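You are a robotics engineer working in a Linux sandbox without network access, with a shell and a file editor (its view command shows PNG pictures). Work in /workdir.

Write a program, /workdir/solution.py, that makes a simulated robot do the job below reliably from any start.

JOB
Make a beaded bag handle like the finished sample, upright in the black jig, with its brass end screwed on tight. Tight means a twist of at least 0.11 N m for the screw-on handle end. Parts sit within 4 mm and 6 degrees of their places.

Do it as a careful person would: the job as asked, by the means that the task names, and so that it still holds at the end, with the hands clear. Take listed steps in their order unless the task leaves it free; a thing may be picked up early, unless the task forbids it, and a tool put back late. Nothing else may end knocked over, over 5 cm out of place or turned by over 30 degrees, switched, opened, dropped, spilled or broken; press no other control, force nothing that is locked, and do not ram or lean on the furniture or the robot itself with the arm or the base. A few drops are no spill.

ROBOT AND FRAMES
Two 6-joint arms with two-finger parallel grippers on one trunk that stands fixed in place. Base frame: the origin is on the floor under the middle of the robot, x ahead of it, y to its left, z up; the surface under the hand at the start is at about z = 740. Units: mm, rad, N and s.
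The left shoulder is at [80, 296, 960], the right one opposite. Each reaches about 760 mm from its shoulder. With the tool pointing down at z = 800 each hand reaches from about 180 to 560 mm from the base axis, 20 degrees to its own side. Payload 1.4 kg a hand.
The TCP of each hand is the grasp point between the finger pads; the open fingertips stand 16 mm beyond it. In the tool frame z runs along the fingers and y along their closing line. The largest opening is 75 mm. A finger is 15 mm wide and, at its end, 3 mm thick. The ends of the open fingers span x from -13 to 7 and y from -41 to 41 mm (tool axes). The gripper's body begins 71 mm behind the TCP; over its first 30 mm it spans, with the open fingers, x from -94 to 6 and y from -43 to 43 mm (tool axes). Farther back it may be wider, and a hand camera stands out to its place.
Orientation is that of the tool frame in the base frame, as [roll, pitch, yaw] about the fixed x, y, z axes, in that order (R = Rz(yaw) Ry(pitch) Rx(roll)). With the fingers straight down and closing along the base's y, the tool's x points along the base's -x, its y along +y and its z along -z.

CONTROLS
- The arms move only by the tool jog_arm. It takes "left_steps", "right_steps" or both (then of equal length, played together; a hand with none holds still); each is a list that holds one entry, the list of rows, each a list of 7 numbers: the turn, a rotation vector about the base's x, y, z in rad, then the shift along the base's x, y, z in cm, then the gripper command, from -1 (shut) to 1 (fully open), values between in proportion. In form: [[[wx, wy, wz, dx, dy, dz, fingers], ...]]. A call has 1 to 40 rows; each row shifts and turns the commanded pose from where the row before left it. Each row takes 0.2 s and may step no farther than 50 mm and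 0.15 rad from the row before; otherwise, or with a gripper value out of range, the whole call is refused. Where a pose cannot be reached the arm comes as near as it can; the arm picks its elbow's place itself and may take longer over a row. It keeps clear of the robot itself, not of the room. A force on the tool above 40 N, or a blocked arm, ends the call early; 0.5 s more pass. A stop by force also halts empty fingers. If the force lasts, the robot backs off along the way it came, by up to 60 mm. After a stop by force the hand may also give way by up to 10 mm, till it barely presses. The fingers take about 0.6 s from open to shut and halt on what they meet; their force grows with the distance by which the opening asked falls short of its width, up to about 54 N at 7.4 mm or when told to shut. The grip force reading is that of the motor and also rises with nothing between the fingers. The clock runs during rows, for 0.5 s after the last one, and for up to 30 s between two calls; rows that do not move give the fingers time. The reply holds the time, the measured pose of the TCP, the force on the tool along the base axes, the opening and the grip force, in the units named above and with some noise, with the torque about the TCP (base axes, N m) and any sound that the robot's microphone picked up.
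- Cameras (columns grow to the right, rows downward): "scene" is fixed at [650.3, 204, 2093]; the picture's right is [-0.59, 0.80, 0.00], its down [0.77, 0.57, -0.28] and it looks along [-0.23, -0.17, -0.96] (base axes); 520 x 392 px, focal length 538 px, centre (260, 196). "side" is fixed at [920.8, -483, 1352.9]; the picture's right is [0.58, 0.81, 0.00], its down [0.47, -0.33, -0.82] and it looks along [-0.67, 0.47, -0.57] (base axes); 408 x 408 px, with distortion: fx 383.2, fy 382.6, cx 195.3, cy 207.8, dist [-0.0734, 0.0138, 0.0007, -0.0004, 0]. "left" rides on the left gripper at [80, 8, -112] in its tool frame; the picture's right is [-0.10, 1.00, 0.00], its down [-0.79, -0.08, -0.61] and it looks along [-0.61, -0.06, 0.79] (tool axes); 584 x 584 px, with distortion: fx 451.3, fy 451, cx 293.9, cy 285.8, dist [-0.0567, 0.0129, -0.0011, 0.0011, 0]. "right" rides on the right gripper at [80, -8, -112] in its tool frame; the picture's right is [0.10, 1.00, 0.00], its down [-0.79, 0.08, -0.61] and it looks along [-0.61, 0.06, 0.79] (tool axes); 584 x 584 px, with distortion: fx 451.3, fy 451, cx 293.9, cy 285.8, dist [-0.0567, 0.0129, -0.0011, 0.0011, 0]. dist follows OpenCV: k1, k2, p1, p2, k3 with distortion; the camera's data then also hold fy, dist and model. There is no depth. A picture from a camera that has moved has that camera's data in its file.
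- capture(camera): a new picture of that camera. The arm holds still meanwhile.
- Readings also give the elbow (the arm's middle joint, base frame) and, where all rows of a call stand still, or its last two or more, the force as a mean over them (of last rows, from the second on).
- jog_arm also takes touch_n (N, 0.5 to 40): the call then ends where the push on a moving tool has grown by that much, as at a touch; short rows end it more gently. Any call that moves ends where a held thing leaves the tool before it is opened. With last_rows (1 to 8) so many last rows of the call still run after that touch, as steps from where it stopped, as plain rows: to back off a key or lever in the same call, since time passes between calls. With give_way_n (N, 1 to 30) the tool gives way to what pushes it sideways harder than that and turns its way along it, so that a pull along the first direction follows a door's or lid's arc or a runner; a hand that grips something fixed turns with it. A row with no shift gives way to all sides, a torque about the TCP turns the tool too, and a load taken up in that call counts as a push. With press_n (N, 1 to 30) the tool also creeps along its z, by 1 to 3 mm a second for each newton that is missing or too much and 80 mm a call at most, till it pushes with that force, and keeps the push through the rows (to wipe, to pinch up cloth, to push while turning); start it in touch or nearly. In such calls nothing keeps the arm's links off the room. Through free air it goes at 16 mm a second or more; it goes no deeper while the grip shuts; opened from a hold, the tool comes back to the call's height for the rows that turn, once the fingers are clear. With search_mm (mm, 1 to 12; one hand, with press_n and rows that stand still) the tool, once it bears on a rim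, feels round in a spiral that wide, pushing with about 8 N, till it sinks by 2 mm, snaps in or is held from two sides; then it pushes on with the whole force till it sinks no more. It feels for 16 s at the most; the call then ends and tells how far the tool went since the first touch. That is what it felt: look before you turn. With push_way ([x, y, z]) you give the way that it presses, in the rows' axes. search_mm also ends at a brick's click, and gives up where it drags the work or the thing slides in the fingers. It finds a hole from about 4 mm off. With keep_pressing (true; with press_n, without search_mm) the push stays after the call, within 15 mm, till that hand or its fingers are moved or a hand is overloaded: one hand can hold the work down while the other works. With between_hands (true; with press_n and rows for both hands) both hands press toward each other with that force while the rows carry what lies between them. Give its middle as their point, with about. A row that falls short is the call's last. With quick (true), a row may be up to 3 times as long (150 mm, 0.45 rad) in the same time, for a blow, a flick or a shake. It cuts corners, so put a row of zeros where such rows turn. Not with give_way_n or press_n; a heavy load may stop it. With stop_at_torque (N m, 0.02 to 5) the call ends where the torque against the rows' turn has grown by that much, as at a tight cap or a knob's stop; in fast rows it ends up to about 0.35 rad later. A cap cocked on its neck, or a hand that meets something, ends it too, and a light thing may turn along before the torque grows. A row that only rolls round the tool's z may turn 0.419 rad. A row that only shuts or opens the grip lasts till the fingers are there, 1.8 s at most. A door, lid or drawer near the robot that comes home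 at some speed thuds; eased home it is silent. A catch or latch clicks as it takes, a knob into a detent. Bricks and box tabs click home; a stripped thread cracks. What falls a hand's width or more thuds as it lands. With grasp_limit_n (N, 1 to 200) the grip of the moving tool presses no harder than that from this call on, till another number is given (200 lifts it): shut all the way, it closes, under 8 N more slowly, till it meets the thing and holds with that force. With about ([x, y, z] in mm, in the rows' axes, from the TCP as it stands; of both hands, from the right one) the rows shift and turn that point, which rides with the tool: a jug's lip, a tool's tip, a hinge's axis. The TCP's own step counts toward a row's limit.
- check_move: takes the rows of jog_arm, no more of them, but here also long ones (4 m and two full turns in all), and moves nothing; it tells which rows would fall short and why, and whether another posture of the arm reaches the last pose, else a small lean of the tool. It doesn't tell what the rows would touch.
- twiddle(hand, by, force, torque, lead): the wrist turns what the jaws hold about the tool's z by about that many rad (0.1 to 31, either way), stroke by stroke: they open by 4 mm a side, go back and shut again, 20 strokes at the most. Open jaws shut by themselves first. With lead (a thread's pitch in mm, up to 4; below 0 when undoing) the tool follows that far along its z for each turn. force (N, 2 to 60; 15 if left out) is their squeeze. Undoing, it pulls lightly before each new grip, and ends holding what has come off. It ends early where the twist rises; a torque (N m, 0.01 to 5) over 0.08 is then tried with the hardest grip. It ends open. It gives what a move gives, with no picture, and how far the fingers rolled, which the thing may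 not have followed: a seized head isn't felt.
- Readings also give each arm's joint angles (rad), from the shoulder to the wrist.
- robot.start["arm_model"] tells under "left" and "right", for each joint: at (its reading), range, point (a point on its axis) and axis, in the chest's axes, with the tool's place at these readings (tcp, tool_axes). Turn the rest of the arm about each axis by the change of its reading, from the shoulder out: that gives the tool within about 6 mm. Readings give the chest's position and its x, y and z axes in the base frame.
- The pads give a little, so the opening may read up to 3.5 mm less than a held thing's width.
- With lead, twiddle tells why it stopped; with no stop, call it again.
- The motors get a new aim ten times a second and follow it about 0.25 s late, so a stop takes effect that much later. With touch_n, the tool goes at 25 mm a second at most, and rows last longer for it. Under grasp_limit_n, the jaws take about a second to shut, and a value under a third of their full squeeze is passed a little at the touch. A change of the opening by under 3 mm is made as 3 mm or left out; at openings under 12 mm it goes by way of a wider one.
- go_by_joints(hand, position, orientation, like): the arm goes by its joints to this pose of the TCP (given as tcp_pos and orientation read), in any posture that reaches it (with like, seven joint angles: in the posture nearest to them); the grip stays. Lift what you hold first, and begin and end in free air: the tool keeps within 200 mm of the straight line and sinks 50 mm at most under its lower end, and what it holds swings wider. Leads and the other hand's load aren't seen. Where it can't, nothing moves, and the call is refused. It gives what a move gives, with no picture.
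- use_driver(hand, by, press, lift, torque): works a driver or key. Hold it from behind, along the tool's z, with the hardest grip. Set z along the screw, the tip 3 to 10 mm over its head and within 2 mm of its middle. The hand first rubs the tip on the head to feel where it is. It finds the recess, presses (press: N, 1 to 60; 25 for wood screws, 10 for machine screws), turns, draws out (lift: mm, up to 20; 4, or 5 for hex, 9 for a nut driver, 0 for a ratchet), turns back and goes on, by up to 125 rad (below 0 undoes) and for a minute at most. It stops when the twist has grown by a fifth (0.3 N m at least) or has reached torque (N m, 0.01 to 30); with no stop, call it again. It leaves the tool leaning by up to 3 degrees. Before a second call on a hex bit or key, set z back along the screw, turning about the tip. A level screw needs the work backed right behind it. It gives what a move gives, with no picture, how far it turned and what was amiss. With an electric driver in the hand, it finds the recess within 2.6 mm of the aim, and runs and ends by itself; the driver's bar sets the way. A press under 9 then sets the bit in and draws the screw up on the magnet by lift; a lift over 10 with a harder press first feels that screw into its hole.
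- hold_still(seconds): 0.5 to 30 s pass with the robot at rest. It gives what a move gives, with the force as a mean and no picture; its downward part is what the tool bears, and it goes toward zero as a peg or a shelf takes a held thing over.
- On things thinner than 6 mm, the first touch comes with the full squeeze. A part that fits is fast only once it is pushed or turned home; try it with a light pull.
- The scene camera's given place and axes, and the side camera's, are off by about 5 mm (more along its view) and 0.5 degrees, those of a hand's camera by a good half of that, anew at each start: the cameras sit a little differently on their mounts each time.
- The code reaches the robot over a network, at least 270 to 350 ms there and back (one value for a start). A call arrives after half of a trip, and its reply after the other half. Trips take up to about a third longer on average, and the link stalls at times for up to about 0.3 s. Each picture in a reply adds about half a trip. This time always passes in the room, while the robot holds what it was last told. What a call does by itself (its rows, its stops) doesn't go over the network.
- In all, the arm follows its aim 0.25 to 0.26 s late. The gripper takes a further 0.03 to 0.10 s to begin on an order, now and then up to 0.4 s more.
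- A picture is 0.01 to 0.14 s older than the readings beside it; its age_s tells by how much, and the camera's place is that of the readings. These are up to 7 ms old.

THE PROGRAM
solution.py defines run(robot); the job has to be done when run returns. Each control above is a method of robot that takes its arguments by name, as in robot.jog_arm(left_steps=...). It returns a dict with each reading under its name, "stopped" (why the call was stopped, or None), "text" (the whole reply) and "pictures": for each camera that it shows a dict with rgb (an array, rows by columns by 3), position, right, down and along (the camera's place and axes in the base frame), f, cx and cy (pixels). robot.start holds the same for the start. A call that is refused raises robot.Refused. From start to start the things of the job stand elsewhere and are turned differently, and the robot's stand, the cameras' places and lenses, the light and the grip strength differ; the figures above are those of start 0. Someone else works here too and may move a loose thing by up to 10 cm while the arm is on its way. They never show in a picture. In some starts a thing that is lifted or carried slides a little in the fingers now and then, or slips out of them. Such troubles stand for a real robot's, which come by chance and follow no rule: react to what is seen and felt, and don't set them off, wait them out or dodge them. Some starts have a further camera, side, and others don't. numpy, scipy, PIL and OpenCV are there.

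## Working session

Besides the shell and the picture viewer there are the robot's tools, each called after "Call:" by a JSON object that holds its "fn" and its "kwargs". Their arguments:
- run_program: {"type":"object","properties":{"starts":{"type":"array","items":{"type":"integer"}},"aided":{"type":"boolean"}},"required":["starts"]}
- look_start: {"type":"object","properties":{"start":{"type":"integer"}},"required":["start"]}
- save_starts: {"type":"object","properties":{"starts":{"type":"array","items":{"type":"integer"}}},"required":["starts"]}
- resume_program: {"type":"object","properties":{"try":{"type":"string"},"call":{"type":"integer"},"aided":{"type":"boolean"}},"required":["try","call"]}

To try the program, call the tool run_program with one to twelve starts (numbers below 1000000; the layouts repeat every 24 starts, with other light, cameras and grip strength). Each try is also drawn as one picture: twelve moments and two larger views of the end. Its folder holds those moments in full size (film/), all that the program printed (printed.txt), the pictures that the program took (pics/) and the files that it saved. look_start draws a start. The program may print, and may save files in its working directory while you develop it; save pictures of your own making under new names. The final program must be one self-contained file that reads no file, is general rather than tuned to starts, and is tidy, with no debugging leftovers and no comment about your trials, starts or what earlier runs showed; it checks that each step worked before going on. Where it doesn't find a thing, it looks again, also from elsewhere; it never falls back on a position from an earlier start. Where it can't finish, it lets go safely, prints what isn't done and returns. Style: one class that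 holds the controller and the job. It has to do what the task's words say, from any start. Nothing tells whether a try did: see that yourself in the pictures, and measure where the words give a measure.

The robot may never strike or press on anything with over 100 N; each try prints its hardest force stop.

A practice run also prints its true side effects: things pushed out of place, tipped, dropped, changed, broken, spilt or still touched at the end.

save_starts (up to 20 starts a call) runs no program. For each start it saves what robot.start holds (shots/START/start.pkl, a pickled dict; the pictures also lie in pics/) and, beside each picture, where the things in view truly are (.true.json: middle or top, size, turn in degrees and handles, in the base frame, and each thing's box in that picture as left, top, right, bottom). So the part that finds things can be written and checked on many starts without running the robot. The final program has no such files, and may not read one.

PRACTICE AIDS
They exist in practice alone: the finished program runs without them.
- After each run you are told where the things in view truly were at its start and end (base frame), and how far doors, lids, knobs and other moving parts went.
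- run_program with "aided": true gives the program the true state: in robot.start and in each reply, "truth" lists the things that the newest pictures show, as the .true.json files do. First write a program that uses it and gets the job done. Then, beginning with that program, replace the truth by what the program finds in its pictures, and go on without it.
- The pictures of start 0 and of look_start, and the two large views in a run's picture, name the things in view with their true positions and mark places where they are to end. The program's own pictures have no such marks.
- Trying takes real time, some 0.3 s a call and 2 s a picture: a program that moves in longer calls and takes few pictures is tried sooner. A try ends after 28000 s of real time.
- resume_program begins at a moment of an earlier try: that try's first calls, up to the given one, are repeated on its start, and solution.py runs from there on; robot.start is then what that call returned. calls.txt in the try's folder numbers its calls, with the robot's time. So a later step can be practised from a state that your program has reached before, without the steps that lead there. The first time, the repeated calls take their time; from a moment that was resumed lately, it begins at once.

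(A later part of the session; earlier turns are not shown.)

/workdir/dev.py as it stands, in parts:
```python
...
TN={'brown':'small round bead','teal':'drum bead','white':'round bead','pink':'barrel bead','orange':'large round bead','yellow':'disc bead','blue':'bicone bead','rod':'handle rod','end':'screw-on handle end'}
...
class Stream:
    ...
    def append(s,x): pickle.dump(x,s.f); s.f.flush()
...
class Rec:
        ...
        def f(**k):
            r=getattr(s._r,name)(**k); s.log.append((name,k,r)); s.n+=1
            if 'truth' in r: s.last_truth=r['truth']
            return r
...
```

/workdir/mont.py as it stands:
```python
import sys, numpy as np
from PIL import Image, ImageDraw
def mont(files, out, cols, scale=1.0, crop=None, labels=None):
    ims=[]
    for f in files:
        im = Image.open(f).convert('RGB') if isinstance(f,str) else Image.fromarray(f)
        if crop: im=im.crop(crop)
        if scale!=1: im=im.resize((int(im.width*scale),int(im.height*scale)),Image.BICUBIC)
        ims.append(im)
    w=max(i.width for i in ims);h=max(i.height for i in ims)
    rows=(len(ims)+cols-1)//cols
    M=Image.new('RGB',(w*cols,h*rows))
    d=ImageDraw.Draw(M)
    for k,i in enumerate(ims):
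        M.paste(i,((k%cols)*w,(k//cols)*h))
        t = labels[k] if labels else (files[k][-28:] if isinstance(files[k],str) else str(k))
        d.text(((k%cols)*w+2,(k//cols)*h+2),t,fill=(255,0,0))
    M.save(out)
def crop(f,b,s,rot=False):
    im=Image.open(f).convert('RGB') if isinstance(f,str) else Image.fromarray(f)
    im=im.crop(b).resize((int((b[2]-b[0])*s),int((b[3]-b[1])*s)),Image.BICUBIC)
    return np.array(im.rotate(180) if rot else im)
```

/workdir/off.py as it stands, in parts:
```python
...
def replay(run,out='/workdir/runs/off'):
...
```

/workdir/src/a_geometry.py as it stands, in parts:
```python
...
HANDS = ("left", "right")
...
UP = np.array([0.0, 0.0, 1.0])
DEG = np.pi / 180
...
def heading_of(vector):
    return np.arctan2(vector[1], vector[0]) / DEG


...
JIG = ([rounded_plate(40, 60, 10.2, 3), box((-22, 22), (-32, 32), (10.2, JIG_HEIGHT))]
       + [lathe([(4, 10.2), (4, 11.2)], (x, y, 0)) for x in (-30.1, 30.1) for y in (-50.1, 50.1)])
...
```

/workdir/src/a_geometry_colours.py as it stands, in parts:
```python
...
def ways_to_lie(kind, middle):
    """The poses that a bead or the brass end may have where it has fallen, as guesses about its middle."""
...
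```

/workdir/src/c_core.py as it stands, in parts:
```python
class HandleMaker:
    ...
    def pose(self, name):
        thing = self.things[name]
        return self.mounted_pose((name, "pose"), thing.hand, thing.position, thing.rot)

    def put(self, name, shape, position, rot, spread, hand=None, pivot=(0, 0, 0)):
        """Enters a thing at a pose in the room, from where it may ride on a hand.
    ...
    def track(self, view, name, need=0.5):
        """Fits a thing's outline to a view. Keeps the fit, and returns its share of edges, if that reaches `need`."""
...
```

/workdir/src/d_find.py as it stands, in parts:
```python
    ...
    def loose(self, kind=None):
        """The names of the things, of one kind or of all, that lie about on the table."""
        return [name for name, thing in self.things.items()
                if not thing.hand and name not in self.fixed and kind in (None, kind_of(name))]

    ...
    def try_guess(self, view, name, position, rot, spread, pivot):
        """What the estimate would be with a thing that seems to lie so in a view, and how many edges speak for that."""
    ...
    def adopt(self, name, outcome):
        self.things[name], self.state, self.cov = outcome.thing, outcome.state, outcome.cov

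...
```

```bash
cd /workdir && cat src/a_geometry.py src/a_geometry_colours.py
```

```text
"""Makes a beaded bag handle: rod into the jig, beads as on the sample, brass end screwed on.

The arms' readings are a few degrees and millimetres off, so one Kalman filter estimates
the arms' errors, the cameras' mounts and the parts' poses together, by fitting the parts'
outlines to the pictures. While one hand works, the other one watches from the side.
Units are mm, rad and N; `pitch` (below level) and `heading` of a tool are in degrees.
"""
from itertools import product
from operator import attrgetter
from types import SimpleNamespace

import cv2
import numpy as np
from scipy.spatial import ConvexHull
from scipy.spatial.transform import Rotation

HANDS = ("left", "right")
SIDE = {"left": 1, "right": -1}
JOINTS = [0, 1, 3, 4, 5, 6]
UP = np.array([0.0, 0.0, 1.0])
DEG = np.pi / 180
OPEN = 75.0

TABLE_Z = 740.0
BOARD_Z = 750.0
JIG_HEIGHT = 36.0
SLOT_DEPTH = 24.0
ROD_LENGTH = 214.0
ROD_SHOULDER = 32.0
ROD_REST_Z = 766.0
END_HEIGHT = 39.0
END_COLLAR = 15.0
ROD_ROLL = 10.0
STACK = range(168, 175)
SIGHT = 520.0
REACH = 765.0


# ---------------------------------------------------------------- rotations and arms

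def turn(vector):
    return cv2.Rodrigues(np.asarray(vector, float))[0]


def rotvec(matrix):
    return Rotation.from_matrix(matrix).as_rotvec()


def unit(vector):
    return vector / np.linalg.norm(vector, axis=-1, keepdims=True)


def level(heading):
    return np.array([np.cos(heading * DEG), np.sin(heading * DEG), 0.0])


def yawed(degrees):
    return turn(degrees * DEG * UP)


def heading_of(vector):
    return np.arctan2(vector[1], vector[0]) / DEG


def wrap(angle, period=360.0):
    return (angle + period / 2) % period - period / 2


def tool_axes(pitch, heading):
    """Axes of a tool that points along a heading, pitched down, with a level closing line."""
    z = np.cos(pitch * DEG) * level(heading) - np.sin(pitch * DEG) * UP
    y = level(heading + 90)
    return np.stack([np.cross(y, z), y, z], 1)


def twist_about(point):
    """Maps (shift, turn about a point) to (shift at the origin, turn)."""
    matrix = np.eye(6)
    matrix[:3, 3:] = np.cross(point, np.eye(3)).T
    return matrix


def root_of(covariance):
    values, vectors = np.linalg.eigh(covariance)
    return vectors * np.sqrt(np.maximum(values, 0))


def read_arm(model, chest):
    return SimpleNamespace(
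        at=np.array(model["at"])[JOINTS],
        limits=np.array(model["range"])[JOINTS],
        points=np.array(model["point"])[JOINTS] + chest,
        axes=unit(np.array(model["axis"])[JOINTS]),
        tcp=np.array(model["tcp"]) + chest,
        tool=Rotation.from_matrix(np.array(model["tool_axes"]).T).as_matrix())


def forward(arm, q):
    """Tool position and axes, and a point and the axis of each joint."""
    rot, shift, points, axes = np.eye(3), np.zeros(3), [], []
    for point, axis, angle in zip(arm.points, arm.axes, q - arm.at):
        points.append(rot @ point + shift)
        axes.append(rot @ axis)
        rot = rot @ turn(axis * angle)
        shift = points[-1] - rot @ point
    return rot @ arm.tcp + shift, rot @ arm.tool, np.array(points), np.array(axes)


def inverse(arm, position, rot, q):
    """Joint angles for a tool pose, from a first guess, and how far they miss it."""
    weight = np.array([1, 1, 1, 200, 200, 200.0])
    low, high = arm.limits[:, 0] - 0.1, arm.limits[:, 1] + 0.1
    low[2] = 0.3
    for _ in range(40):
        p, r, points, axes = forward(arm, q)
        miss = np.r_[position - p, rotvec(rot @ r.T)] * weight
        if np.linalg.norm(miss) < 0.02:
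            break
        jac = np.vstack([np.cross(axes, p - points).T, axes.T]) * weight[:, None]
        step = np.linalg.solve(jac.T @ jac + 25 * np.eye(6), jac.T @ miss)
        q = np.clip(q + step * min(1.0, 0.4 / np.abs(step).max()), low, high)
    return q, np.linalg.norm(miss)


# ---------------------------------------------------------------- shapes, as convex pieces

def piece(points, marks=(), gleam=None):
    """The convex hull of points.

    Marks are closed lines that show on its faces. A gleam shows in place of its outline while it lies level."""
    points = np.asarray(points, float)
    hull = ConvexHull(points)
    points = points[hull.vertices]
    centre = (points.min(0) + points.max(0)) / 2
    return SimpleNamespace(points=points, planes=np.unique(hull.equations.round(4), axis=0), centre=centre,
                           radius=np.linalg.norm(points - centre, axis=1).max(), marks=marks, gleam=gleam)


def circle(radius, z):
    return np.array([radius * level(angle) + z * UP for angle in np.linspace(0, 360, 32, endpoint=False)])


def lathe(profile, at=(0, 0, 0), **looks):
    return piece(np.concatenate([circle(*ring) for ring in profile]) + at, **looks)


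def box(xs, ys, zs):
    return piece([[x, y, z] for x in xs for y in ys for z in zs])


def rounded_plate(half_x, half_y, height, radius):
    arc = np.linspace(0, np.pi / 2, 4)
    return piece([[sx * (half_x - radius + radius * np.cos(a) * np.cos(b)),
                   sy * (half_y - radius + radius * np.cos(a) * np.sin(b)),
                   height / 2 + sz * (height / 2 - radius + radius * np.sin(a))]
                  for sx in (1, -1) for sy in (1, -1) for sz in (1, -1) for a in arc for b in arc])


def tab(root, tip):
    """The flat lug of a brass end: thin along x, with a window and round corners at its tip."""
    way = np.sign(tip - root)
    side = [(12, root)] + [(6 + 6 * np.cos(a), tip - way * 6 * (1 - np.sin(a))) for a in np.linspace(0, np.pi / 2, 6)]
    windows = [np.array([[x, y, tip - way * z] for y in (-7, 7) for z in (6, 11)]) for x in (-2, 2)]
    return piece([[x, s * y, z] for x in (-2, 2) for s in (1, -1) for y, z in side], windows)


def bead(radius, end_radius, height, chamfer=None):
    if chamfer:
        side = [(end_radius, -height / 2), (radius, chamfer - height / 2), (radius, height / 2 - chamfer),
                (end_radius, height / 2)]
    else:
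        side = [(np.sqrt(radius ** 2 - (radius ** 2 - end_radius ** 2) * t * t), t * height / 2)
                for t in np.linspace(-1, 1, 11)]
    marks = [circle(r, z) for r in (3.6, end_radius) for z in (-height / 2, height / 2)]
    return SimpleNamespace(radius=radius, height=height, shape=[lathe(side, marks=marks)])


BEADS = {
    "brown": bead(10.5, 5.4, 18.0),
    "teal": bead(12.0, 10.5, 15.0, chamfer=1.5),
    "white": bead(12.0, 6.6, 20.0),
    "pink": bead(11.0, 8.1, 20.0),
    "orange": bead(15.0, 8.3, 25.0),
    "yellow": bead(14.0, 12.2, 10.0, chamfer=2.0),
    "blue": bead(13.0, 6.9, 20.0, chamfer=9.3),
}
JIG = ([rounded_plate(40, 60, 10.2, 3), box((-22, 22), (-32, 32), (10.2, JIG_HEIGHT))]
       + [lathe([(4, 10.2), (4, 11.2)], (x, y, 0)) for x in (-30.1, 30.1) for y in (-50.1, 50.1)])
ROD = [tab(SLOT_DEPTH, 0), lathe([(8, 24), (9, 25), (9, ROD_SHOULDER - 1), (8, ROD_SHOULDER)]),
       lathe([(2.5, ROD_SHOULDER), (2.5, ROD_LENGTH - 1), (1.6, ROD_LENGTH)],
             gleam=np.r_[circle(1.2, ROD_SHOULDER), circle(1.2, ROD_LENGTH)])]
REST = [box((17, 26), (-25, 25), (34.5, 194.5))] + [box((-4, 17), (-20, 20), (z - 5, z + 5)) for z in (54.5, 174.5)]
SAMPLE = [lathe([(radius, 0), (radius, height)]) for radius, height in ((60, 11), (40, 44), (18, 258))]
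END = [lathe([(8, 0), (9, 1), (9, END_COLLAR - 1), (8, END_COLLAR)]), tab(END_COLLAR, END_HEIGHT)]

SHAPES = {"jig": JIG, "rod": ROD, "end": END, **{kind: BEADS[kind].shape for kind in BEADS}}

# Corners of one finger in the tool frame, with y counted outward from its pad.
FINGER = np.array([[4.74, 0, 16], [-5.61, 0, 16], [5.34, 2.63, 16.25], [-6, 3, 16],
                   [7.49, 0, -8], [5.49, 7.41, -11.15], [-18.32, 0, 2.13], [-27, 6, -8],
                   [15.22, 0.37, -48.06], [5.74, 23.58, -50.49], [-54.67, 2.42, -38.85], [-60.93, 23.49, -48.51]])
FINGER_ROOT = np.array([[x, y, z] for x in (-95, 17) for y in (0, 27) for z in (-48, -71)])
WHOLE_FINGER = (FINGER[:8], FINGER[4:], FINGER_ROOT)
HAND_BODY = [box((-94, 10), (-66, 66), (-57, -101)), lathe([(33, -101), (33, -240)], (-44, 0, 0))]
HAND_CAMERA = box((-10, 98), (-22, 22), (-104, -136))


def fingers(width, parts=(FINGER[:8], FINGER[4:])):
    return [piece((part + [0, width / 2, 0]) * [1, side, 1]) for side in (1, -1) for part in parts]


def placed(parts, position, rot):
    """Pieces carried from their own frame into the room."""
    return [SimpleNamespace(points=part.points @ rot.T + position, centre=rot @ part.centre + position, radius=part.radius,
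                            planes=np.c_[part.planes[:, :3] @ rot.T, part.planes[:, 3] - part.planes[:, :3] @ (position @ rot)])
            for part in parts]


def apart(a, b, margin):
    """Whether a face of one piece keeps the other one off by the margin."""
    if np.linalg.norm(a.centre - b.centre) > a.radius + b.radius + margin:
        return True
    return any(((two.points @ one.planes[:, :3].T).min(0) + one.planes[:, 3]).max() > margin for one, two in ((a, b), (b, a)))


def crossed(part, eye, points, margin):
    """Which lines of sight, from the eye to the points, pass through a piece grown by a margin."""
    rays = points - eye
    near = np.clip((rays @ (part.centre - eye)) / (rays * rays).sum(1), 0, 1)
    close = np.linalg.norm(eye + rays * near[:, None] - part.centre, axis=1) < part.radius + 2 * margin
    if close.any():
        gap = part.planes[:, :3] @ eye + part.planes[:, 3] - margin
        rate = rays[close] @ part.planes[:, :3].T
        meet = -gap / np.where(np.abs(rate) < 1e-9, 1e-9, rate)
        enter = np.where(rate < 0, meet, 0).max(1)
        leave = np.where(rate < 0, 1, meet).min(1)
        close[close] = np.maximum(enter, 0) < np.minimum(leave, 1)
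    return close


# ---------------------------------------------------------------- pictures

def make_view(name, picture):
    rgb = picture["rgb"]
    axes = np.array([picture["right"], picture["down"], picture["along"]], float).T
    position, rot = np.array(picture["position"], float), Rotation.from_matrix(axes).as_matrix()
    return SimpleNamespace(
        name=name, rgb=rgb, size=np.array(rgb.shape[1::-1]), position=position, rot=rot, given=(position, rot),
        f=picture["f"], dist=np.array(picture.get("dist", [0] * 5), float),
        matrix=np.array([[picture["f"], 0, picture["cx"] - 0.5],
                         [0, picture.get("fy", picture["f"]), picture["cy"] - 0.5], [0, 0, 1]]),
        light=cv2.GaussianBlur((rgb.astype(np.float32) / 255) ** 2.2, (0, 0), 0.7), edges=None, tints=None)


def shade(light):
    """Light on a scale where an edge shows as well in shadow as in the sun."""
    return (light + 1e-4) ** 0.23


def depth(view, points):
    return (points - view.position) @ view.rot[:, 2]


def project(view, points):
    local = (np.asarray(points, float) - view.position) @ view.rot
    z = np.maximum(local[..., 2], 1.0)
    x, y = local[..., 0] / z, local[..., 1] / z
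    k1, k2, p1, p2, _ = view.dist
    r2 = np.minimum(x * x + y * y, 2.0)
    radial = 1 + k1 * r2 + k2 * r2 * r2
    x, y = x * radial + 2 * p1 * x * y + p2 * (r2 + 2 * x * x), y * radial + p1 * (r2 + 2 * y * y) + 2 * p2 * x * y
    return np.stack([x, y], -1) * view.matrix.diagonal()[:2] + view.matrix[:2, 2]


def rays(view, pixels):
    flat = cv2.undistortPoints(np.asarray(pixels, float).reshape(-1, 1, 2), view.matrix, view.dist).reshape(-1, 2)
    return unit(np.c_[flat, np.ones(len(flat))] @ view.rot.T)


def in_frame(view, pixels, border=2):
    return ((pixels > border) & (pixels < view.size - 1 - border)).all(-1)


def sample(image, pixels):
    pixels = np.asarray(pixels, np.float32)
    return cv2.remap(image, pixels[..., 0], pixels[..., 1], cv2.INTER_LINEAR, borderMode=cv2.BORDER_REPLICATE)


def breadth(view, points):
    """The least width, in pixels, of what these points span."""
    return min(cv2.minAreaRect(project(view, points).astype(np.float32))[1])


def outline(view, corners):
    """Points along the outline of a convex piece, with their outward normals across the line of sight."""
    local = (corners - view.position) @ view.rot
    z = np.maximum(local[:, 2], 5.0)
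    flat = local[:, :2] / z[:, None] * view.f
    ring = cv2.convexHull(flat.astype(np.float32), returnPoints=False).ravel()
    ring = np.r_[ring, ring[0]]
    run = np.r_[0, np.cumsum(np.linalg.norm(np.diff(flat[ring], axis=0), axis=1))]
    spacing = np.clip(run[-1] / 60, 1.5, 3.0)
    stops = np.arange(spacing / 2, min(run[-1], 6000), spacing)
    side = np.searchsorted(run, stops) - 1
    a, b = ring[side], ring[side + 1]
    share = (stops - run[side]) / (run[side + 1] - run[side])
    share = share * z[a] / (share * z[a] + (1 - share) * z[b])
    points = corners[a] + (corners[b] - corners[a]) * share[:, None]
    return points, unit(np.cross(corners[b] - corners[a], points - view.position))


def find_edges(view, points, normals, window):
    """Offset (px) and strength of the best edge along each normal."""
    steps = np.arange(-window - 1, window + 1.01, 0.5)
    reach = steps * (depth(view, points) / view.f)[:, None]
    light = sample(view.light, project(view, points[:, None] + normals[:, None] * reach[..., None]))
    slope, strength = (np.linalg.norm(values[:, 2:] - values[:, :-2], axis=2) for values in (light, shade(light)))
    steps = steps[1:-1]
    strength = strength[:, 1:-1] * ((slope[:, 1:-1] >= slope[:, :-2]) & (slope[:, 1:-1] > slope[:, 2:]))
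    liking = np.sqrt(strength) * np.exp(-0.5 * (steps[1:-1] / (0.7 * window)) ** 2)
    rows, best = np.arange(len(points)), 1 + liking.argmax(1)
    before, top, after = slope[rows, best - 1], slope[rows, best], slope[rows, best + 1]
    fine = np.clip(0.5 * (before - after) / np.minimum(before - 2 * top + after, -1e-9), -1, 1)
    return steps[best] + 0.5 * fine, strength[rows, best - 1]


def edge_maps(view):
    """Edge strength, from 0 to 1, across each of six directions."""
    if view.edges is None:
        image = shade(view.light)
        gx, gy = cv2.Sobel(image, -1, 1, 0) / 8, cv2.Sobel(image, -1, 0, 1) / 8
        stretch, shear = (gx * gx - gy * gy).sum(2), (2 * gx * gy).sum(2)
        size = np.hypot(stretch, shear) + 1e-9
        strength = np.sqrt(size) / (np.sqrt(size) + 0.025)
        view.edges = [(strength * np.maximum((np.cos(a) * stretch + np.sin(a) * shear) / size, 0) ** 2).astype("f")
                      for a in np.arange(6) * np.pi / 3]
    return view.edges


def search_outline(view, points, normals, spread, middle):
    """Lays an outline on the most edges by ever finer random search among twists of this covariance and middle.

    Returns the best twist, less the middle."""
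    chosen = np.unique(np.linspace(0, len(points) - 1, 120).astype(int))
    points, normals = points[chosen], normals[chosen]
    pixels = project(view, points)
    across = project(view, points + 0.3 * normals) - pixels
    bins = np.round(np.arctan2(across[:, 1], across[:, 0]) * 6 / np.pi).astype(int) % 6
    root = root_of(spread)
    flow = np.stack([(project(view, points + 0.1 * (mode[:3] + np.cross(mode[3:], points))) - pixels) / 0.1
                     for mode in root.T]).reshape(6, -1)
    pixels = project(view, points + middle[:3] + np.cross(middle[3:], points))
    stiffness = flow @ flow.T / len(points)
    random = np.random.default_rng(0)
    blur = np.clip(np.sqrt(stiffness.trace()) / 5, 1, 7)
    trials = 1.3 * random.normal(size=(5000 if blur > 1 else 1000, 6))
    for blur in [*np.geomspace(blur, 1, 1 + int(blur ** 0.7)), 0.7]:
        disc = cv2.getStructuringElement(cv2.MORPH_ELLIPSE, (2 * int(blur / 1.5) + 1,) * 2)
        places = (pixels + (trials @ flow).reshape(len(trials), -1, 2)).astype("f")
        score = -0.004 * (trials ** 2).sum(1)
        for k in np.unique(bins):
            wide = cv2.GaussianBlur(cv2.dilate(edge_maps(view)[k], disc), (0, 0), 0.6 * blur)
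            score += sample(wide, places[:, bins == k]).sum(1) / len(points)
        best = trials[np.argsort(-score)[:25]]
        jitter = np.linalg.cholesky(np.linalg.inv(4 * np.eye(6) + stiffness / (0.6 * blur) ** 2))
        trials = np.r_[best, np.repeat(best, 60, 0) + random.normal(size=(1500, 6)) @ jitter.T]
    return root @ best[0]



# ---------------------------------------------------------------- colours

# Red, green and blue as the cameras show them, relative to the table top.
COLOURS = {
    "brown": (0.63, 0.52, 0.50), "teal": (0.26, 1.05, 1.45), "white": (1.14, 1.35, 1.82), "pink": (1.05, 0.56, 1.20),
    "orange": (1.14, 0.77, 0.44), "yellow": (1.28, 1.37, 0.56), "blue": (0.29, 0.66, 1.54), "brass": (0.84, 0.70, 0.34),
    "black": (0.30, 0.38, 0.53), "wood": (1.0, 1.0, 1.0), "shadow": (0.68, 0.65, 0.62), "board": (0.62, 0.81, 1.10),
}


def tint(colour):
    """The shares of red, green and blue, and a trace of the brightness."""
    total = np.sum(colour, -1, keepdims=True)
    return np.concatenate([colour / total, 0.1 * np.log(total / 3)], -1).astype("f")


def likeness(tints):
    """For each known colour, how much tints are like it: 1 where it is near and the nearest, falling off to 0."""
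    distances = {name: np.linalg.norm(tints - tint(np.array(colour)), axis=-1) for name, colour in COLOURS.items()}
    nearest = np.minimum(np.min(list(distances.values()), 0), 0.1)
    return {name: np.exp(-((distance - nearest) / 0.03) ** 2) for name, distance in distances.items()}


def colour_of(kind):
    return {"jig": "black", "rod": "brass", "end": "brass"}.get(kind, kind)


def plane(cell, z, farthest=900):
    """A grid of places over the table."""
    return np.stack(np.meshgrid(np.arange(220, farthest, cell), np.arange(-560, 560, cell), z), -1)[:, :, 0]


def within_sight(view, points):
    return in_frame(view, project(view, points)) & (np.linalg.norm(points - view.position, axis=-1) < SIGHT)


def blobs(view, colour, radius, z, on_board=False):
    """The places at a height, and in reach, where a patch of a colour and radius stands out; the clearest first.

    On the board, which looks white in the sun, a white bead is told by its dark hole."""
    def blurred(image, cells):
        return cv2.GaussianBlur(image, (0, 0), cells)

    places = plane(radius / 5, z, REACH)
    tints = sample(view.tints, project(view, places))
    like = likeness(tints)
    own = like[colour] * in_frame(view, project(view, places))
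    score = blurred(own, 3) - blurred(own, 10)
    if on_board and colour == "white":
        score = 15 * (blurred(tints[..., 3], 2.0) - blurred(tints[..., 3], 0.7)) * (blurred(own, 2.5) > 0.4)
    score *= blurred(like["board"] + like["white"], 12) >= 0.3 * on_board
    peaks = (score == cv2.dilate(score, np.ones((15, 15)))) & (score > 0.28) & within_sight(view, places)
    return places[peaks][np.argsort(-score[peaks])[:5]]


def steel_heading(view, root):
    """The heading along which a thin grey stripe leads away from a place, or None."""
    headings = np.arange(0, 360, 1.0)
    along, across = (np.array([level(heading + angle) for heading in headings])[:, None] for angle in (0, 90))
    line = root + along * np.arange(30, 190, 4.0)[:, None]
    blue = [sample(view.tints[..., 2], project(view, line + offset * across)) for offset in (-8, 8, -2, 0, 2)]
    stripe = np.max(blue[2:], 0) - np.max(blue[:2], 0) > 0.025
    share = (stripe & in_frame(view, project(view, line))).mean(1)
    return headings[share.argmax()] if share.max() > 0.35 else None


def ways_to_lie(kind, middle):
    """The poses that a bead or the brass end may have where it has fallen, as guesses about its middle."""
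    if kind == "end":
        pivot, rots = 19 * UP, [yawed(angle) for angle in (0, 45, -45, 90)]
        rots += [tool_axes(15, heading) for heading in range(0, 360, 30)]
    else:
        pivot, rots = 0 * UP, [np.eye(3)] + [tool_axes(0, heading) for heading in range(0, 180, 30)]
        rots += [tool_axes(28, heading) for heading in range(0, 360, 30) if kind != "teal"]
    return [(middle - rot @ pivot, rot, [4, 4, 4, 10, 10, 15], pivot) for rot in rots]


def guesses(view, kind, fallen):
    """For each patch of its colour, the ways in which a thing may lie there: (position, axes, spread, pivot)."""
    if kind == "jig":
        return [[(seed - 18 * UP, yawed(angle), [12, 12, 0.1, 0.05, 0.05, 18], 18 * UP) for angle in (0, 45, -45, 90)]
                for seed in blobs(view, "black", 55, TABLE_Z + 18)]
    if kind == "rod":
        z, spread = (ROD_REST_Z - 12, [8, 6, 6, 2, 2, 15]) if fallen else (ROD_REST_Z, [0.7, 3, 4, 2, 0.7, 4])
        stripes = [(seed, steel_heading(view, seed)) for seed in blobs(view, "brass", 12, z)]
        return [[(seed - 15 * level(heading), tool_axes(0, heading) @ yawed(ROD_ROLL), spread, 15 * UP)]
                for seed, heading in stripes if heading is not None]
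    if fallen:
        radius, z = (14, TABLE_Z + 10) if kind == "end" else (BEADS[kind].radius, TABLE_Z + 16)
        return [ways_to_lie(kind, seed) for seed in blobs(view, colour_of(kind), radius, z)]
    if kind == "end":
        return [[(seed - 20 * UP, yawed(angle), [4, 4, 0.3, 0.3, 0.3, 15], 20 * UP) for angle in (0, 45, -45, 90)]
                for seed in blobs(view, "brass", 12, TABLE_Z + 20)]
    rise = BEADS[kind].height / 2 * (kind == "white")
    return [[(seed - rise * UP, np.eye(3), [3, 3, 2, 0.5, 0.5, 1], 0 * UP)]
            for seed in blobs(view, kind, BEADS[kind].radius, BOARD_Z + BEADS[kind].height / 2 + rise, on_board=True)]


def read_column(view, feet):
    """Finds a finished handle over one of these places: that place and its beads from the bottom up, or twice None."""
    toward = unit((view.position - feet) * [1, 1, 0])[:, None]
    front = feet[:, None] + 9 * toward + np.arange(0.5, STACK[-1] + END_COLLAR)[:, None] * UP
    like = likeness(view.tints)
    middle, left, right = (project(view, front[:, ::6] + offset * np.cross(toward, UP)) for offset in (0, 22, -22))
    contrast = np.max([sample(like[kind], middle) - sample(like[kind], left) - sample(like[kind], right)
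                       for kind in BEADS], 0).mean(1)
    feet, front = (values[contrast > 0.7 * contrast.max()] for values in (feet, front))
    sums = {colour: np.pad(sample(like[colour], project(view, front)).T.cumsum(0), ((1, 0), (0, 0))) for colour in like}
    kinds, heights = list(BEADS), [int(BEADS[kind].height) for kind in BEADS]
    best, last = np.full((STACK[-1] + 1, len(feet)), -np.inf), np.zeros((STACK[-1] + 1, len(feet)), int)
    best[0] = 0
    for top in range(1, len(best)):
        scores = [best[top - height] + sums[kind][top] - sums[kind][top - height] if top >= height else best[top]
                  for kind, height in zip(kinds, heights)]
        best[top], last[top] = np.max(scores, 0), np.argmax(scores, 0)
    totals = [(best[top] + sums["brass"][top + int(END_COLLAR)] - sums["brass"][top]) / (top + END_COLLAR) for top in STACK]
    index, foot = np.unravel_index(np.argmax(totals), np.shape(totals))
    if totals[index][foot] < 0.65 or contrast.max() < 0.4:
        return None, None
    top, order = STACK[index], []
    while top:
        order.insert(0, kinds[last[top, foot]])
        top -= heights[last[top, foot]]
    return feet[foot], order
```

```bash
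cd /workdir && cat dev.py x13.py x16.py build.sh release.sh ed.py q2.py off.py dg.sh; cat v/q2a.txt | tail -40
```

```text
# ======================================================= dev wrapper
import pickle, os, traceback, time
TN={'brown':'small round bead','teal':'drum bead','white':'round bead','pink':'barrel bead','orange':'large round bead','yellow':'disc bead','blue':'bicone bead','rod':'handle rod','end':'screw-on handle end'}
np.set_printoptions(precision=2,suppress=True,linewidth=170)
class Stream:
    def __init__(s): s.f=open('log.stream','wb')
    def append(s,x): pickle.dump(x,s.f); s.f.flush()
def load_log(run):
    import glob
    d=sorted(glob.glob(f'/workdir/runs/{run}') or glob.glob(f'/workdir/runs/{run}*'))[0]
    if os.path.exists(d+'/log.pkl'): return pickle.load(open(d+'/log.pkl','rb'))
    L=[]; f=open(d+'/log.stream','rb')
    while True:
        try: L.append(pickle.load(f))
        except EOFError: return L
class Rec:
    def __init__(s,robot): s._r=robot; s.start=robot.start; s.Refused=robot.Refused; s.log=Stream(); s.log.append(('start',{},robot.start)); s.truth={}; s.n=0; s.last_truth=robot.start.get('truth')
    def __getattr__(s,name):
        def f(**k):
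            r=getattr(s._r,name)(**k); s.log.append((name,k,r)); s.n+=1
            if 'truth' in r: s.last_truth=r['truth']
            return r
        return f
class Dev(HandleMaker):
    out='.'; draw=True
    def say(s,*a):
        with open(s.out+'/dbg.txt','a') as f: print(f'[{s.robot.n}]',*a,file=f)
    def true(s,name): return [t for t in s.robot.last_truth if t['name']==name]
    def report(s,e):
        print('SETBACK',e); s.say('SETBACK',e); s.snap('setback')
    def thread_bead(s,kind):
        if not s.stack: s.checkpoint('rod')
        return super().thread_bead(kind)
    def screw_on_end(s):
        if 'end' not in s.fixed and not any(map(s.held,HANDS)): s.checkpoint('beads')
        return super().screw_on_end()
    def snap(s,tag):
        r=s.robot._r.capture(camera='scene'); s.robot.log.append(('capture',{'camera':'scene'},r)); s.robot.n+=1
        if 'truth' in r: s.say('TRUTH',tag,'; '.join('%s %s t%s y%s'%(t['name'][:12],[int(v) for v in t['centre']],t.get('tilt'),int(t['yaw'])) for t in r['truth'] if 'sample' not in t['name']))
    def fetch(s,kind):
        s.say('FETCH',kind); return super().fetch(kind)
    def choose_grip(s,name):
        t0=time.time(); g=super().choose_grip(name); s.say('GRIP',name,g.hand,'pitch',g.pitch,'lean',g.lean,'cost %.0f'%g.cost,'t %.1f'%(time.time()-t0)); return g
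    def gauge(s,name,target,slide):
        super().gauge(name,target,slide)
        p,R,_=s.pose(name); k=kind_of(name); T=s.true(TN[k]) if s.robot.last_truth else []; g=GRIPS[k]
        mid={'rod':107,'end':19.5}.get(k,0); c=p+mid*R[:,2]; ref=np.r_[s.pose('jig')[0][:2],0] if k=='rod' else s.rod_point(ROD_LENGTH)
        o=''
        if T:
            t=min(T,key=lambda t:np.linalg.norm(c-t['centre'])); r=s.true('handle rod'); tr=np.array([550,0,0.]) if k=='rod' or not r else np.array([2*r[0]['centre'][0]-550,2*r[0]['centre'][1],966])
            o='true %s tilt %s'%(t['centre']-tr,t['tilt'])
        s.say('GAUGE',name,'est',c-ref,'tilt %.0f'%(np.arccos(min(1,abs(R[2,2])))/DEG),o,'in tool',s.in_tool(name,g.hold)-g.pad)
    def track(s,view,name,need=0.5):
        p0=s.pose(name)[0]; c0=view.position.copy(); s.aim(view); u0=project(view,p0)
        r=super().track(view,name,need)
        p,R,_=s.pose(name); s.last_share=r
        if s.draw:
            P,N,_,_=s.contour(view,name,s.screens(view,name)); sh=-1
            if len(P) and not name.endswith('fingers'):
                o,q=find_edges(view,P,N,2); ok=(q>EDGE)&(np.abs(o)<0.9); sh=ok.mean()
                uv=project(view,P); lo=np.maximum(uv.min(0)-25,0).astype(int); hi=np.minimum(uv.max(0)+25,view.size).astype(int); S=float(np.clip(480/(hi-lo).max(),0.8,5))
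                im=cv2.resize(view.rgb[lo[1]:hi[1],lo[0]:hi[0]],None,fx=S,fy=S,interpolation=cv2.INTER_CUBIC)
                for u,k in zip((uv-lo+0.5)*S-0.5,ok): cv2.circle(im,(int(round(u[0])),int(round(u[1]))),1 if S>2 else 0,(0,255,0) if k else (255,0,0),-1)
                os.makedirs(s.out+'/dbg',exist_ok=True); s.k=getattr(s,'k',0)+1
                cv2.imwrite(f'{s.out}/dbg/{s.robot.n:04d}_{s.k:04d}_{view.name}_{name.replace(" ","")}.jpg',im[::-1,::-1,::-1] if view.name in HANDS else im[...,::-1])
            s.say(f'  track {view.name} {name} {r:.2f} ({sh:.2f} n={len(P)}) px',project(view,p)-u0,'pos',p,'d',p-p0,'z',R[:2,2]/DEG,'yaw %.1f'%heading_of(R[:,0]))
        return r
    def has_its_colour(s,view,name):
        r=super().has_its_colour(view,name)
        if not r: s.say('  COLOUR REJECT',name)
        return r
    def scan(s,hand):
        s.say('SCAN',hand); r=super().scan(hand); s.say('  seen',*sorted(r)); return r
    def read_handle(s,*a):
        r=super().read_handle(*a); s.say('SAMPLE',r); return r
    def jog(s,hand,steps,**o):
        r=super().jog(hand,steps,**o); p,R,_=s.hand_pose(hand); d=s.reading
        s.say(f'jog {hand} n={len(steps)}',np.sum([a for a,b in steps],0),'->',p,'pitch %.1f head %.1f'%(np.arctan2(-R[2,2],-R[2,0])/DEG,heading_of(R[:,1])-90),'F',d[hand+'_force'],'T',d[hand+'_torque'],'w',d[hand+'_width'],d[hand+'_gripper_force'],o or '',r or '',*[f'{k}={v}' for k,v in d.items() if 'sound' in k or 'heard' in k])
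        return r
    def checkpoint(s,name):
        pickle.dump({k:v for k,v in s.__dict__.items() if k!='robot'},open(f'{s.out}/ck_{name}.pkl','wb')); s.say('CHECKPOINT',name,'call',s.robot.n)
def run(robot):
    rec=Rec(robot)
    if 'RESUME' in globals():
        d=Dev.__new__(Dev); d.__dict__.update(pickle.load(open('/workdir/runs/'+RESUME,'rb'))); d.robot=rec; d.__dict__.setdefault('lag',{h:np.zeros(6) for h in HANDS})
    else: d=Dev(rec)
    try: experiment(d)
    except Exception: d.say(traceback.format_exc()); print(traceback.format_exc().splitlines()[-1])
def experiment(s):
    s.make()
def experiment(s):
    s.draw=False
    rnd=np.random.default_rng(int(abs(s.robot.start['left_tcp_pos'][0]*10+s.robot.start['right_tcp_pos'][1]*1000)))
    s.get_bearings()
    for side in SIDE.values(): s.look_over(np.array([500, 230 * side, TABLE_Z]), 400)
    s.rod_point=lambda h: s.rod_seat()[0]+h*UP
    for kind in ('end','brown','teal','white','pink','orange','rod'):
        try:
            hand,name=s.fetch(kind)
            p,R,_=s.hand_pose(hand); mode=rnd.integers(3); s.step(hand,0*UP,rnd.normal(size=3)*0.15*(kind!='rod'))
            if mode==0: s.step(hand,np.r_[rnd.normal(size=2)*12,-25]+(kind=='rod')*np.array([30,0,10]))
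            elif mode==1: s.step(hand,(np.array([550,0,1000])-p)*0.2)
            else: s.step(hand,(np.array([550,0,1000])-p)*0.5)
            p=s.pose(name)[0]; s.set_opening(hand,s.grips[hand].width+8); s.forget(name); s.say('DROP',name,p)
            s.set_opening(hand,OPEN); s.park(hand); s.snap('dropped')
        except Setback as e: s.say('SETBACK',e); s.recover()
    for h in HANDS: s.park(h)
    s.snap('all')
    T=[t for t in s.robot.last_truth if t['name'] in TN.values() and t['centre'][2]>730 and np.hypot(*t['centre'][:2])<850]
    first=s.robot.start['truth']
    T=[t for t in T if min([np.linalg.norm(np.subtract(t['centre'],u['centre'])) for u in first if u['name']==t['name']] or [99])>3]
    s.scan=lambda hand: (s.look(hand),set())[1]
    for p in PATCHES: s.say('PATCH',p); s.look_over(p,400)
    for t in T:
        for sw in (25,-25,60,-60):
            s.say('CLOSE',t['name'],t['centre'],t['tilt'],sw)
            try: s.look_over(np.array(t['centre']),290,sw)
            except Setback as e: s.say('SETBACK',e)
#!/bin/bash
# usage: build.sh experiment.py
cd /workdir; cat src/[a-y]_*.py dev.py $1 > solution.py; python3 lint.py
#!/bin/bash
cd /workdir; cat src/[a-z]_*.py > solution.py; python3 lint.py -u
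def sub(f,a,b,n=1):
    f='/workdir/'+f; s=open(f).read(); assert s.count(a)==n,(f,a,s.count(a)); open(f,'w').write(s.replace(a,b))
def swap(f,a,b,new):
    f='/workdir/'+f; s=open(f).read(); i=s.index(a); j=s.index(b,i+1); open(f,'w').write(s[:i]+new+s[j:])
# discover fallen parts on the patch views; compare with truth
exec(open('off.py').read())
import re,sys
for run in sys.argv[1:]:
    txt=open(glob.glob(f'runs/{run}/dbg.txt')[0]).read()
    marks=[int(x) for x in re.findall(r'\[(\d+)\] PATCH',txt)]; closes=re.findall(r'\[(\d+)\] CLOSE (.*?) \[(.*)\] (\d+) 25\n',txt)
    s,gen=replay(run,'/workdir/runs/off_'+run); s.put('jig',JIG,[550,0,740.],np.eye(3),[10,10,0.1,0.05,0.05,1.5]); s.fixed.add('jig'); s.draw=False
    s.fallen={'rod','end','brown','teal','white','pink','orange'}; t0=time.time(); found=[]
    for i,v in gen:
        if v is None or v.name not in HANDS: continue
        if i<22: s.track(v,'jig'); continue
        if marks[0]<i<=int(closes[0][0]):
            for n in s.loose(): del s.things[n]
            s.discover(v)
            for n in s.loose():
                p,R,_=s.pose(n); k=kind_of(n); c=p+R[:,2]*{'rod':107,'end':19.5}.get(k,0)+np.array([550,0,740])-s.pose('jig')[0]
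                found.append((i,k,c,np.arccos(abs(R[2,2]))/DEG))
        if i==marks[0]-1 or i>int(closes[0][0]): break
    TT=load_log(run)[marks[0]][2]['truth']; out=[]; used=set()
    for _,nm,c,tilt in closes:
        c=np.array(eval(c)); hits=[(j,f) for j,f in enumerate(found) if TN[f[1]]==nm and np.linalg.norm(f[2]-c)<22]
        out.append('%s t%s:'%(nm[:7],min(int(tilt),180-int(tilt)))+','.join('%.0f/%.0f'%(np.linalg.norm(f[2]-c),f[3]) for j,f in hits))
    false=[(f[0],f[1],f[2].round()) for f in found if not any(t['name']==TN[f[1]] and np.linalg.norm(f[2]-t['centre'])<22 for t in TT)]
    print(run,'%.0fs'%(time.time()-t0),' | '.join(out),'\n   FALSE',*['%d:%s%s'%(a,b,c.astype(int)) for a,b,c in false],flush=True)
import pickle,types,time,glob
src=''.join(open(f).read() for f in sorted(glob.glob('/workdir/src/[a-y]_*.py')))
exec(src)
np.set_printoptions(precision=2,suppress=True,linewidth=170)
def fresh(i=0):
    st=pickle.load(open(f'/workdir/shots/{i}/start.pkl','rb'))
    return HandleMaker(types.SimpleNamespace(start=st))
exec(open('/workdir/dev.py').read())
import shutil
def replay(run,out='/workdir/runs/off'):
    L=load_log(run)
    shutil.rmtree(out,ignore_errors=True); os.makedirs(out)
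    s=Dev(types.SimpleNamespace(start=L[0][2],n=0,last_truth=None)); s.out=out
    for h in HANDS: s.track_fingers(make_view(h,L[0][2]['pictures'][h]),h)
    def gen():
        for i,(n,k,r) in enumerate(L):
            s.robot.n=i
            if 'truth' in r: s.robot.last_truth=r['truth']
            if n=='capture':
                v=make_view(k['camera'],r['pictures'][k['camera']]); s.aim(v); yield i,v
            elif i: s.take_reading(r); yield i,None
    return s,gen()
#!/bin/bash
# dg.sh RUN [from_call] [to_call] [pattern] : compact log
f=$(ls -d runs/$1*/dbg.txt | head -1)
awk -v a=${2:-0} -v b=${3:-99999} '{n=substr($1,2)+0; if($1 ~ /^\[/ && n>=a && n<=b) print}' $f | grep -E "${4:-.}" | sed -E 's/ +/ /g; s/\[ /[/g; s/([0-9]\.[0-9])[0-9]+/\1/g; s/, /,/g' | cut -c1-${5:-210}
033_start9 557s handle  t88:8/89,5/89,3/88 | round b t0:9/87,6/2,6/2,9/2,5/1,4/74 | barrel  t83:10/51,11/64,12/82,6/82,5/82 | large r t83:6/90,3/49,3/77,3/69 | drum be t0:2/9,1/2,2/69,2/1,2/1 | small r t0:4/71,3/65 | screw-o t0:1/2 
   FALSE 171:brown[ 382 -311  756] 171:brown[ 360 -192  754] 173:brown[ 380 -307  755] 173:brown[ 358 -189  754] 173:orange[ 519 -134  753] 175:brown[ 359 -168  749] 175:white[478 172 756] 177:white[478 179 754] 179:white[502 434 754] 179:white[464 410 751] 181:brown[ 363 -182  761] 181:brown[ 404 -301  757] 181:orange[ 518 -136  752] 183:brown[ 392 -304  756] 183:brown[ 358 -183  756] 183:orange[ 518 -135  755] 185:brown[ 374 -182  763] 185:orange[ 509 -136  756] 185:white[480 171 754] 187:orange[ 505 -127  757] 187:white[480 176 754] 189:white[375 316 758] 189:white[611 257 754] 191:brown[759 -95 757] 193:brown[ 499 -205  757] 193:brown[ 762 -183  756] 193:brown[760 -88 760] 193:brown[ 763 -119  761] 193:orange[ 516 -138  758] 195:brown[ 753 -167  761] 195:brown[760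 -87 761] 195:brown[ 763 -106  758] 197:white[490 182 754] 199:white[515 430 756]
```

```bash
cd /workdir && pkill -f q2.py; cp -r src src_bak_ctx6_mid && cat > q3.py <<'EOF'
# orientation of fallen parts from the close views
exec(open('off.py').read())
import re,sys
KIND={v:k for k,v in TN.items()}
for run in sys.argv[1:]:
    txt=open(glob.glob(f'runs/{run}/dbg.txt')[0]).read()
    closes=[(int(a),b,np.array(eval(c)),int(d),int(e)) for a,b,c,d,e in re.findall(r'\[(\d+)\] CLOSE (.*?) \[(.*)\] (\d+) (-?\d+)\n',txt)]
    s,gen=replay(run,'/workdir/runs/off_'+run); s.put('jig',JIG,[550,0,740.],np.eye(3),[10,10,0.1,0.05,0.05,1.5]); s.fixed.add('jig'); s.draw=False
    cur=None; rnd=np.random.default_rng(0)
    for i,v in gen:
        if v is None or v.name not in HANDS: continue
        if i<22: s.track(v,'jig'); continue
        if i<=closes[0][0]: continue
        c=[c for c in closes if c[0]<i][-1]; kind=KIND[c[1]]
        if kind=='rod': continue
        name=kind if kind=='end' else kind+' bead 1'; pivot=19*UP*(kind=='end')
        if cur is None or cur[0]!=c[1] or (cur[1]!=c[2]).any():
            for n in s.loose(): del s.things[n]
            cur=(c[1],c[2]); middle=c[2]+s.pose('jig')[0]-[550,0,740]+rnd.normal(size=3)*2.5; votes=0; line='%s %s t%d:'%(run[4:],kind,min(c[3],180-c[3])); print(); print(line,end='')
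        s.draw=False; t0=time.time()
        outs=[s.try_guess(v,name,*g) for g in ways_to_lie(kind,middle)]
        votes=votes+np.array([o.score for o in outs]); b=votes.argmax()
        if not outs[b].score: print(' none',end=''); continue
        s.adopt(name,outs[b]); p,R,_=s.pose(name); middle=p+R@pivot
        s.draw=True; sh=s.track(v,name,0.3)
        z=R[:,2]*np.sign(-R[2,2])
        print(' | #%d v%.0f(%.0f) sh%.2f t%.0f h%.0f'%(b,votes[b],np.sort(votes)[-2],sh,np.arccos(abs(R[2,2]))/DEG,heading_of(z)),end='',flush=True)
EOF
(python3 q3.py 033_start9 033_start31 033_start53 > v/q3a.txt 2>&1 &) ; timeout 570 python3 q3.py 034_start2 034_start13 034_start47 034_start64 > v/q3b.txt 2>&1; cat v/q3a.txt v/q3b.txt
```

```text
start9 white t0: | #0 v60(59) sh0.89 t0 h-69 | #0 v124(111) sh0.93 t0 h30 | #0 v181(158) sh0.87 t1 h-6 | #0 v242(206) sh0.92 t0 h29
start9 pink t83: | #1 v34(33) sh0.61 t77 h180 | #9 v105(103) sh0.92 t83 h-110 | #9 v173(170) sh0.90 t83 h-111 | #9 v246(242) sh0.92 t83 h-111
start9 orange t83: | #1 v59(59) sh0.84 t72 h-175 | #9 v97(96) sh0.99 t79 h74 | #14 v146(143) sh0.80 t57 h-161 | #13 v199(195) sh0.88 t65 h176
start9 teal t0: | #0 v68(41) sh0.89 t1 h-180 | #0 v122(55) sh0.75 t1 h123 | #0 v180(85) sh0.82 t1 h-169 | #0 v238(96) sh0.81 t1 h141
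start9 brown t0: | #4 v54(46) sh0.88 t88 h97 | #4 v101(99) sh0.84 t78 h-82 | #5 v154(151) sh0.89 t89 h-59 | #5 v203(202) sh0.84 t81 h116
start9 end t0: | #0 v57(0) sh0.92 t1 h-92 | #0 v111(0) sh0.88 t1 h137 none | #0 v163(0) sh0.87 t1 h116
start31 brown t70: | #3 v49(45) sh0.79 t87 h-121 | #2 v70(67) sh0.83 t70 h-150 | #1 v115(114) sh0.87 t84 h-177 | #2 v157(157) sh0.79 t73 h-148
start31 white t82: | #5 v57(56) sh0.94 t83 h128 | #5 v107(102) sh0.82 t81 h126 | #5 v139(134) sh0.98 t81 h125 | #5 v193(181) sh0.84 t81 h126
start31 pink t0: | #0 v80(41) sh0.97 t0 h-106 | #0 v138(79) sh0.81 t1 h-41 | #0 v216(120) sh0.96 t1 h38 | #0 v286(135) sh0.90 t0 h22
start31 orange t57: | #14 v69(58) sh0.80 t79 h-152 | #1 v118(109) sh0.78 t86 h180 | #1 v172(148) sh0.78 t89 h-1
start2 pink t83: | #2 v36(36) sh0.88 t80 h44
start2 white t70: | #5 v63(63) sh0.90 t70 h-48 | #17 v123(122) sh0.89 t71 h-47 | #17 v184(182) sh0.98 t72 h-46 | #17 v240(238) sh0.87 t70 h-47
start2 teal t90: | #4 v60(25) sh0.89 t90 h75 | #4 v140(105) sh0.95 t90 h75 | #4 v201(166) sh0.90 t90 h74 | #4 v262(226) sh0.78 t90 h75
start2 end t75: | #10 v60(57) sh0.88 t77 h171 | #10 v134(123) sh0.95 t65 h172 | #10 v204(180) sh0.90 t74 h173 | #10 v271(232) sh0.89 t70 h175
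start13 brown t0: | #6 v52(52) sh0.80 t88 h-30 | #1 v86(86) sh0.70 t88 h177 | #2 v139(138) sh0.90 t81 h-163 | #3 v168(168) sh0.71 t83 h53
start13 white t0: | #12 v57(54) sh0.82 t78 h154 | #12 v109(103) sh0.81 t78 h150 | #12 v158(152) sh0.76 t74 h-172 | #12 v208(202) sh0.81 t80 h143
start13 pink t83: | #11 v39(38) sh0.86 t79 h94 | #4 v98(87) sh0.83 t82 h95 | #4 v170(156) sh0.91 t83 h93 | #4 v231(213) sh0.81 t83 h94
start13 orange t83: | #2 v65(52) sh0.86 t85 h-145 | #2 v101(96) sh0.97 t90 h-146 | #2 v151(148) sh0.76 t79 h-149 | #15 v200(198) sh0.79 t79 h-138
start13 teal t90: | #1 v83(81) sh0.91 t90 h154 | #1 v161(160) sh0.93 t89 h-26 | #6 v239(237) sh0.94 t89 h-26 | #6 v283(258) sh0.75 t89 h154
start13 end t88: | #5 v34(0) sh0.82 t87 h15 | #5 v100(0) sh0.87 t88 h14
start47 brown t70: | #14 v57(56) sh0.90 t80 h-151 | #14 v96(96) sh0.75 t87 h-158 | #2 v147(147) sh0.89 t87 h-149 | #15 v185(183) sh0.75 t69 h-126
start47 teal t0: | #0 v62(29) sh0.85 t0 h-138 | #0 v121(44) sh0.80 t1 h150 | #0 v170(59) sh0.74 t1 h-5 | #0 v224(60) sh0.75 t1 h104
```

```bash
cd /workdir && cat sh2.py; ls runs/off_033_start9/dbg | head -30; cat > q4.py <<'EOF'
import sys,glob,cv2,numpy as np
ims=[]
for spec in sys.argv[2:]:
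    run,flt=spec.split(':')
    for f in sorted(glob.glob(f'runs/off_{run}/dbg/*{flt}*')):
        im=cv2.imread(f); h,w=im.shape[:2]; im=im[h//6:-h//6,w//6:-w//6]; ims.append(cv2.resize(im,(250,250),interpolation=cv2.INTER_AREA))
c=int(sys.argv[1]); ims+= [np.zeros_like(ims[0])]*(-len(ims)%c)
cv2.imwrite('v/a.png',np.vstack([np.hstack(ims[i:i+c]) for i in range(0,len(ims),c)]))
EOF
python3 q4.py 4 033_start9:orange 033_start9:brown 034_start13:white 033_start31:brown
```

```text
import sys,glob
from mont import *
# sh2.py cols  run:call:filter ...
cols=int(sys.argv[1]); fs=[]
for a in sys.argv[2:]:
    run,c,flt=a.split(':'); lo,hi=(c.split('-')*2)[:2] if '-' in c else (c,c)
    fs+=[f for f in sorted(glob.glob(f'/workdir/runs/{run}*/dbg/*{flt}*.jpg')) if int(lo)<=int(f.split('/')[-1][:4])<=int(hi)]
W=min(1400//cols,480); ims=[]
for f in fs:
    im=Image.open(f); k=min(W/im.width,W/im.height); ims.append(np.array(im.resize((int(im.width*k),int(im.height*k)),Image.LANCZOS)))
mont(ims,'/workdir/v/a.png',cols,labels=[f.split('/')[-3][4:]+' '+f.split('/')[-1][:-4] for f in fs]); print(len(fs))
0209_0001_left_whitebead1.jpg
0211_0002_left_whitebead1.jpg
0214_0003_left_whitebead1.jpg
0216_0004_left_whitebead1.jpg
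0218_0005_left_pinkbead1.jpg
0220_0006_left_pinkbead1.jpg
0222_0007_left_pinkbead1.jpg
0224_0008_left_pinkbead1.jpg
0226_0009_left_orangebead1.jpg
0228_0010_left_orangebead1.jpg
0230_0011_left_orangebead1.jpg
0232_0012_left_orangebead1.jpg
0234_0013_left_tealbead1.jpg
0236_0014_left_tealbead1.jpg
0238_0015_left_tealbead1.jpg
0240_0016_left_tealbead1.jpg
0242_0017_left_brownbead1.jpg
0244_0018_left_brownbead1.jpg
0246_0019_left_brownbead1.jpg
0248_0020_left_brownbead1.jpg
0250_0021_right_end.jpg
0252_0022_right_end.jpg
0256_0023_right_end.jpg
```

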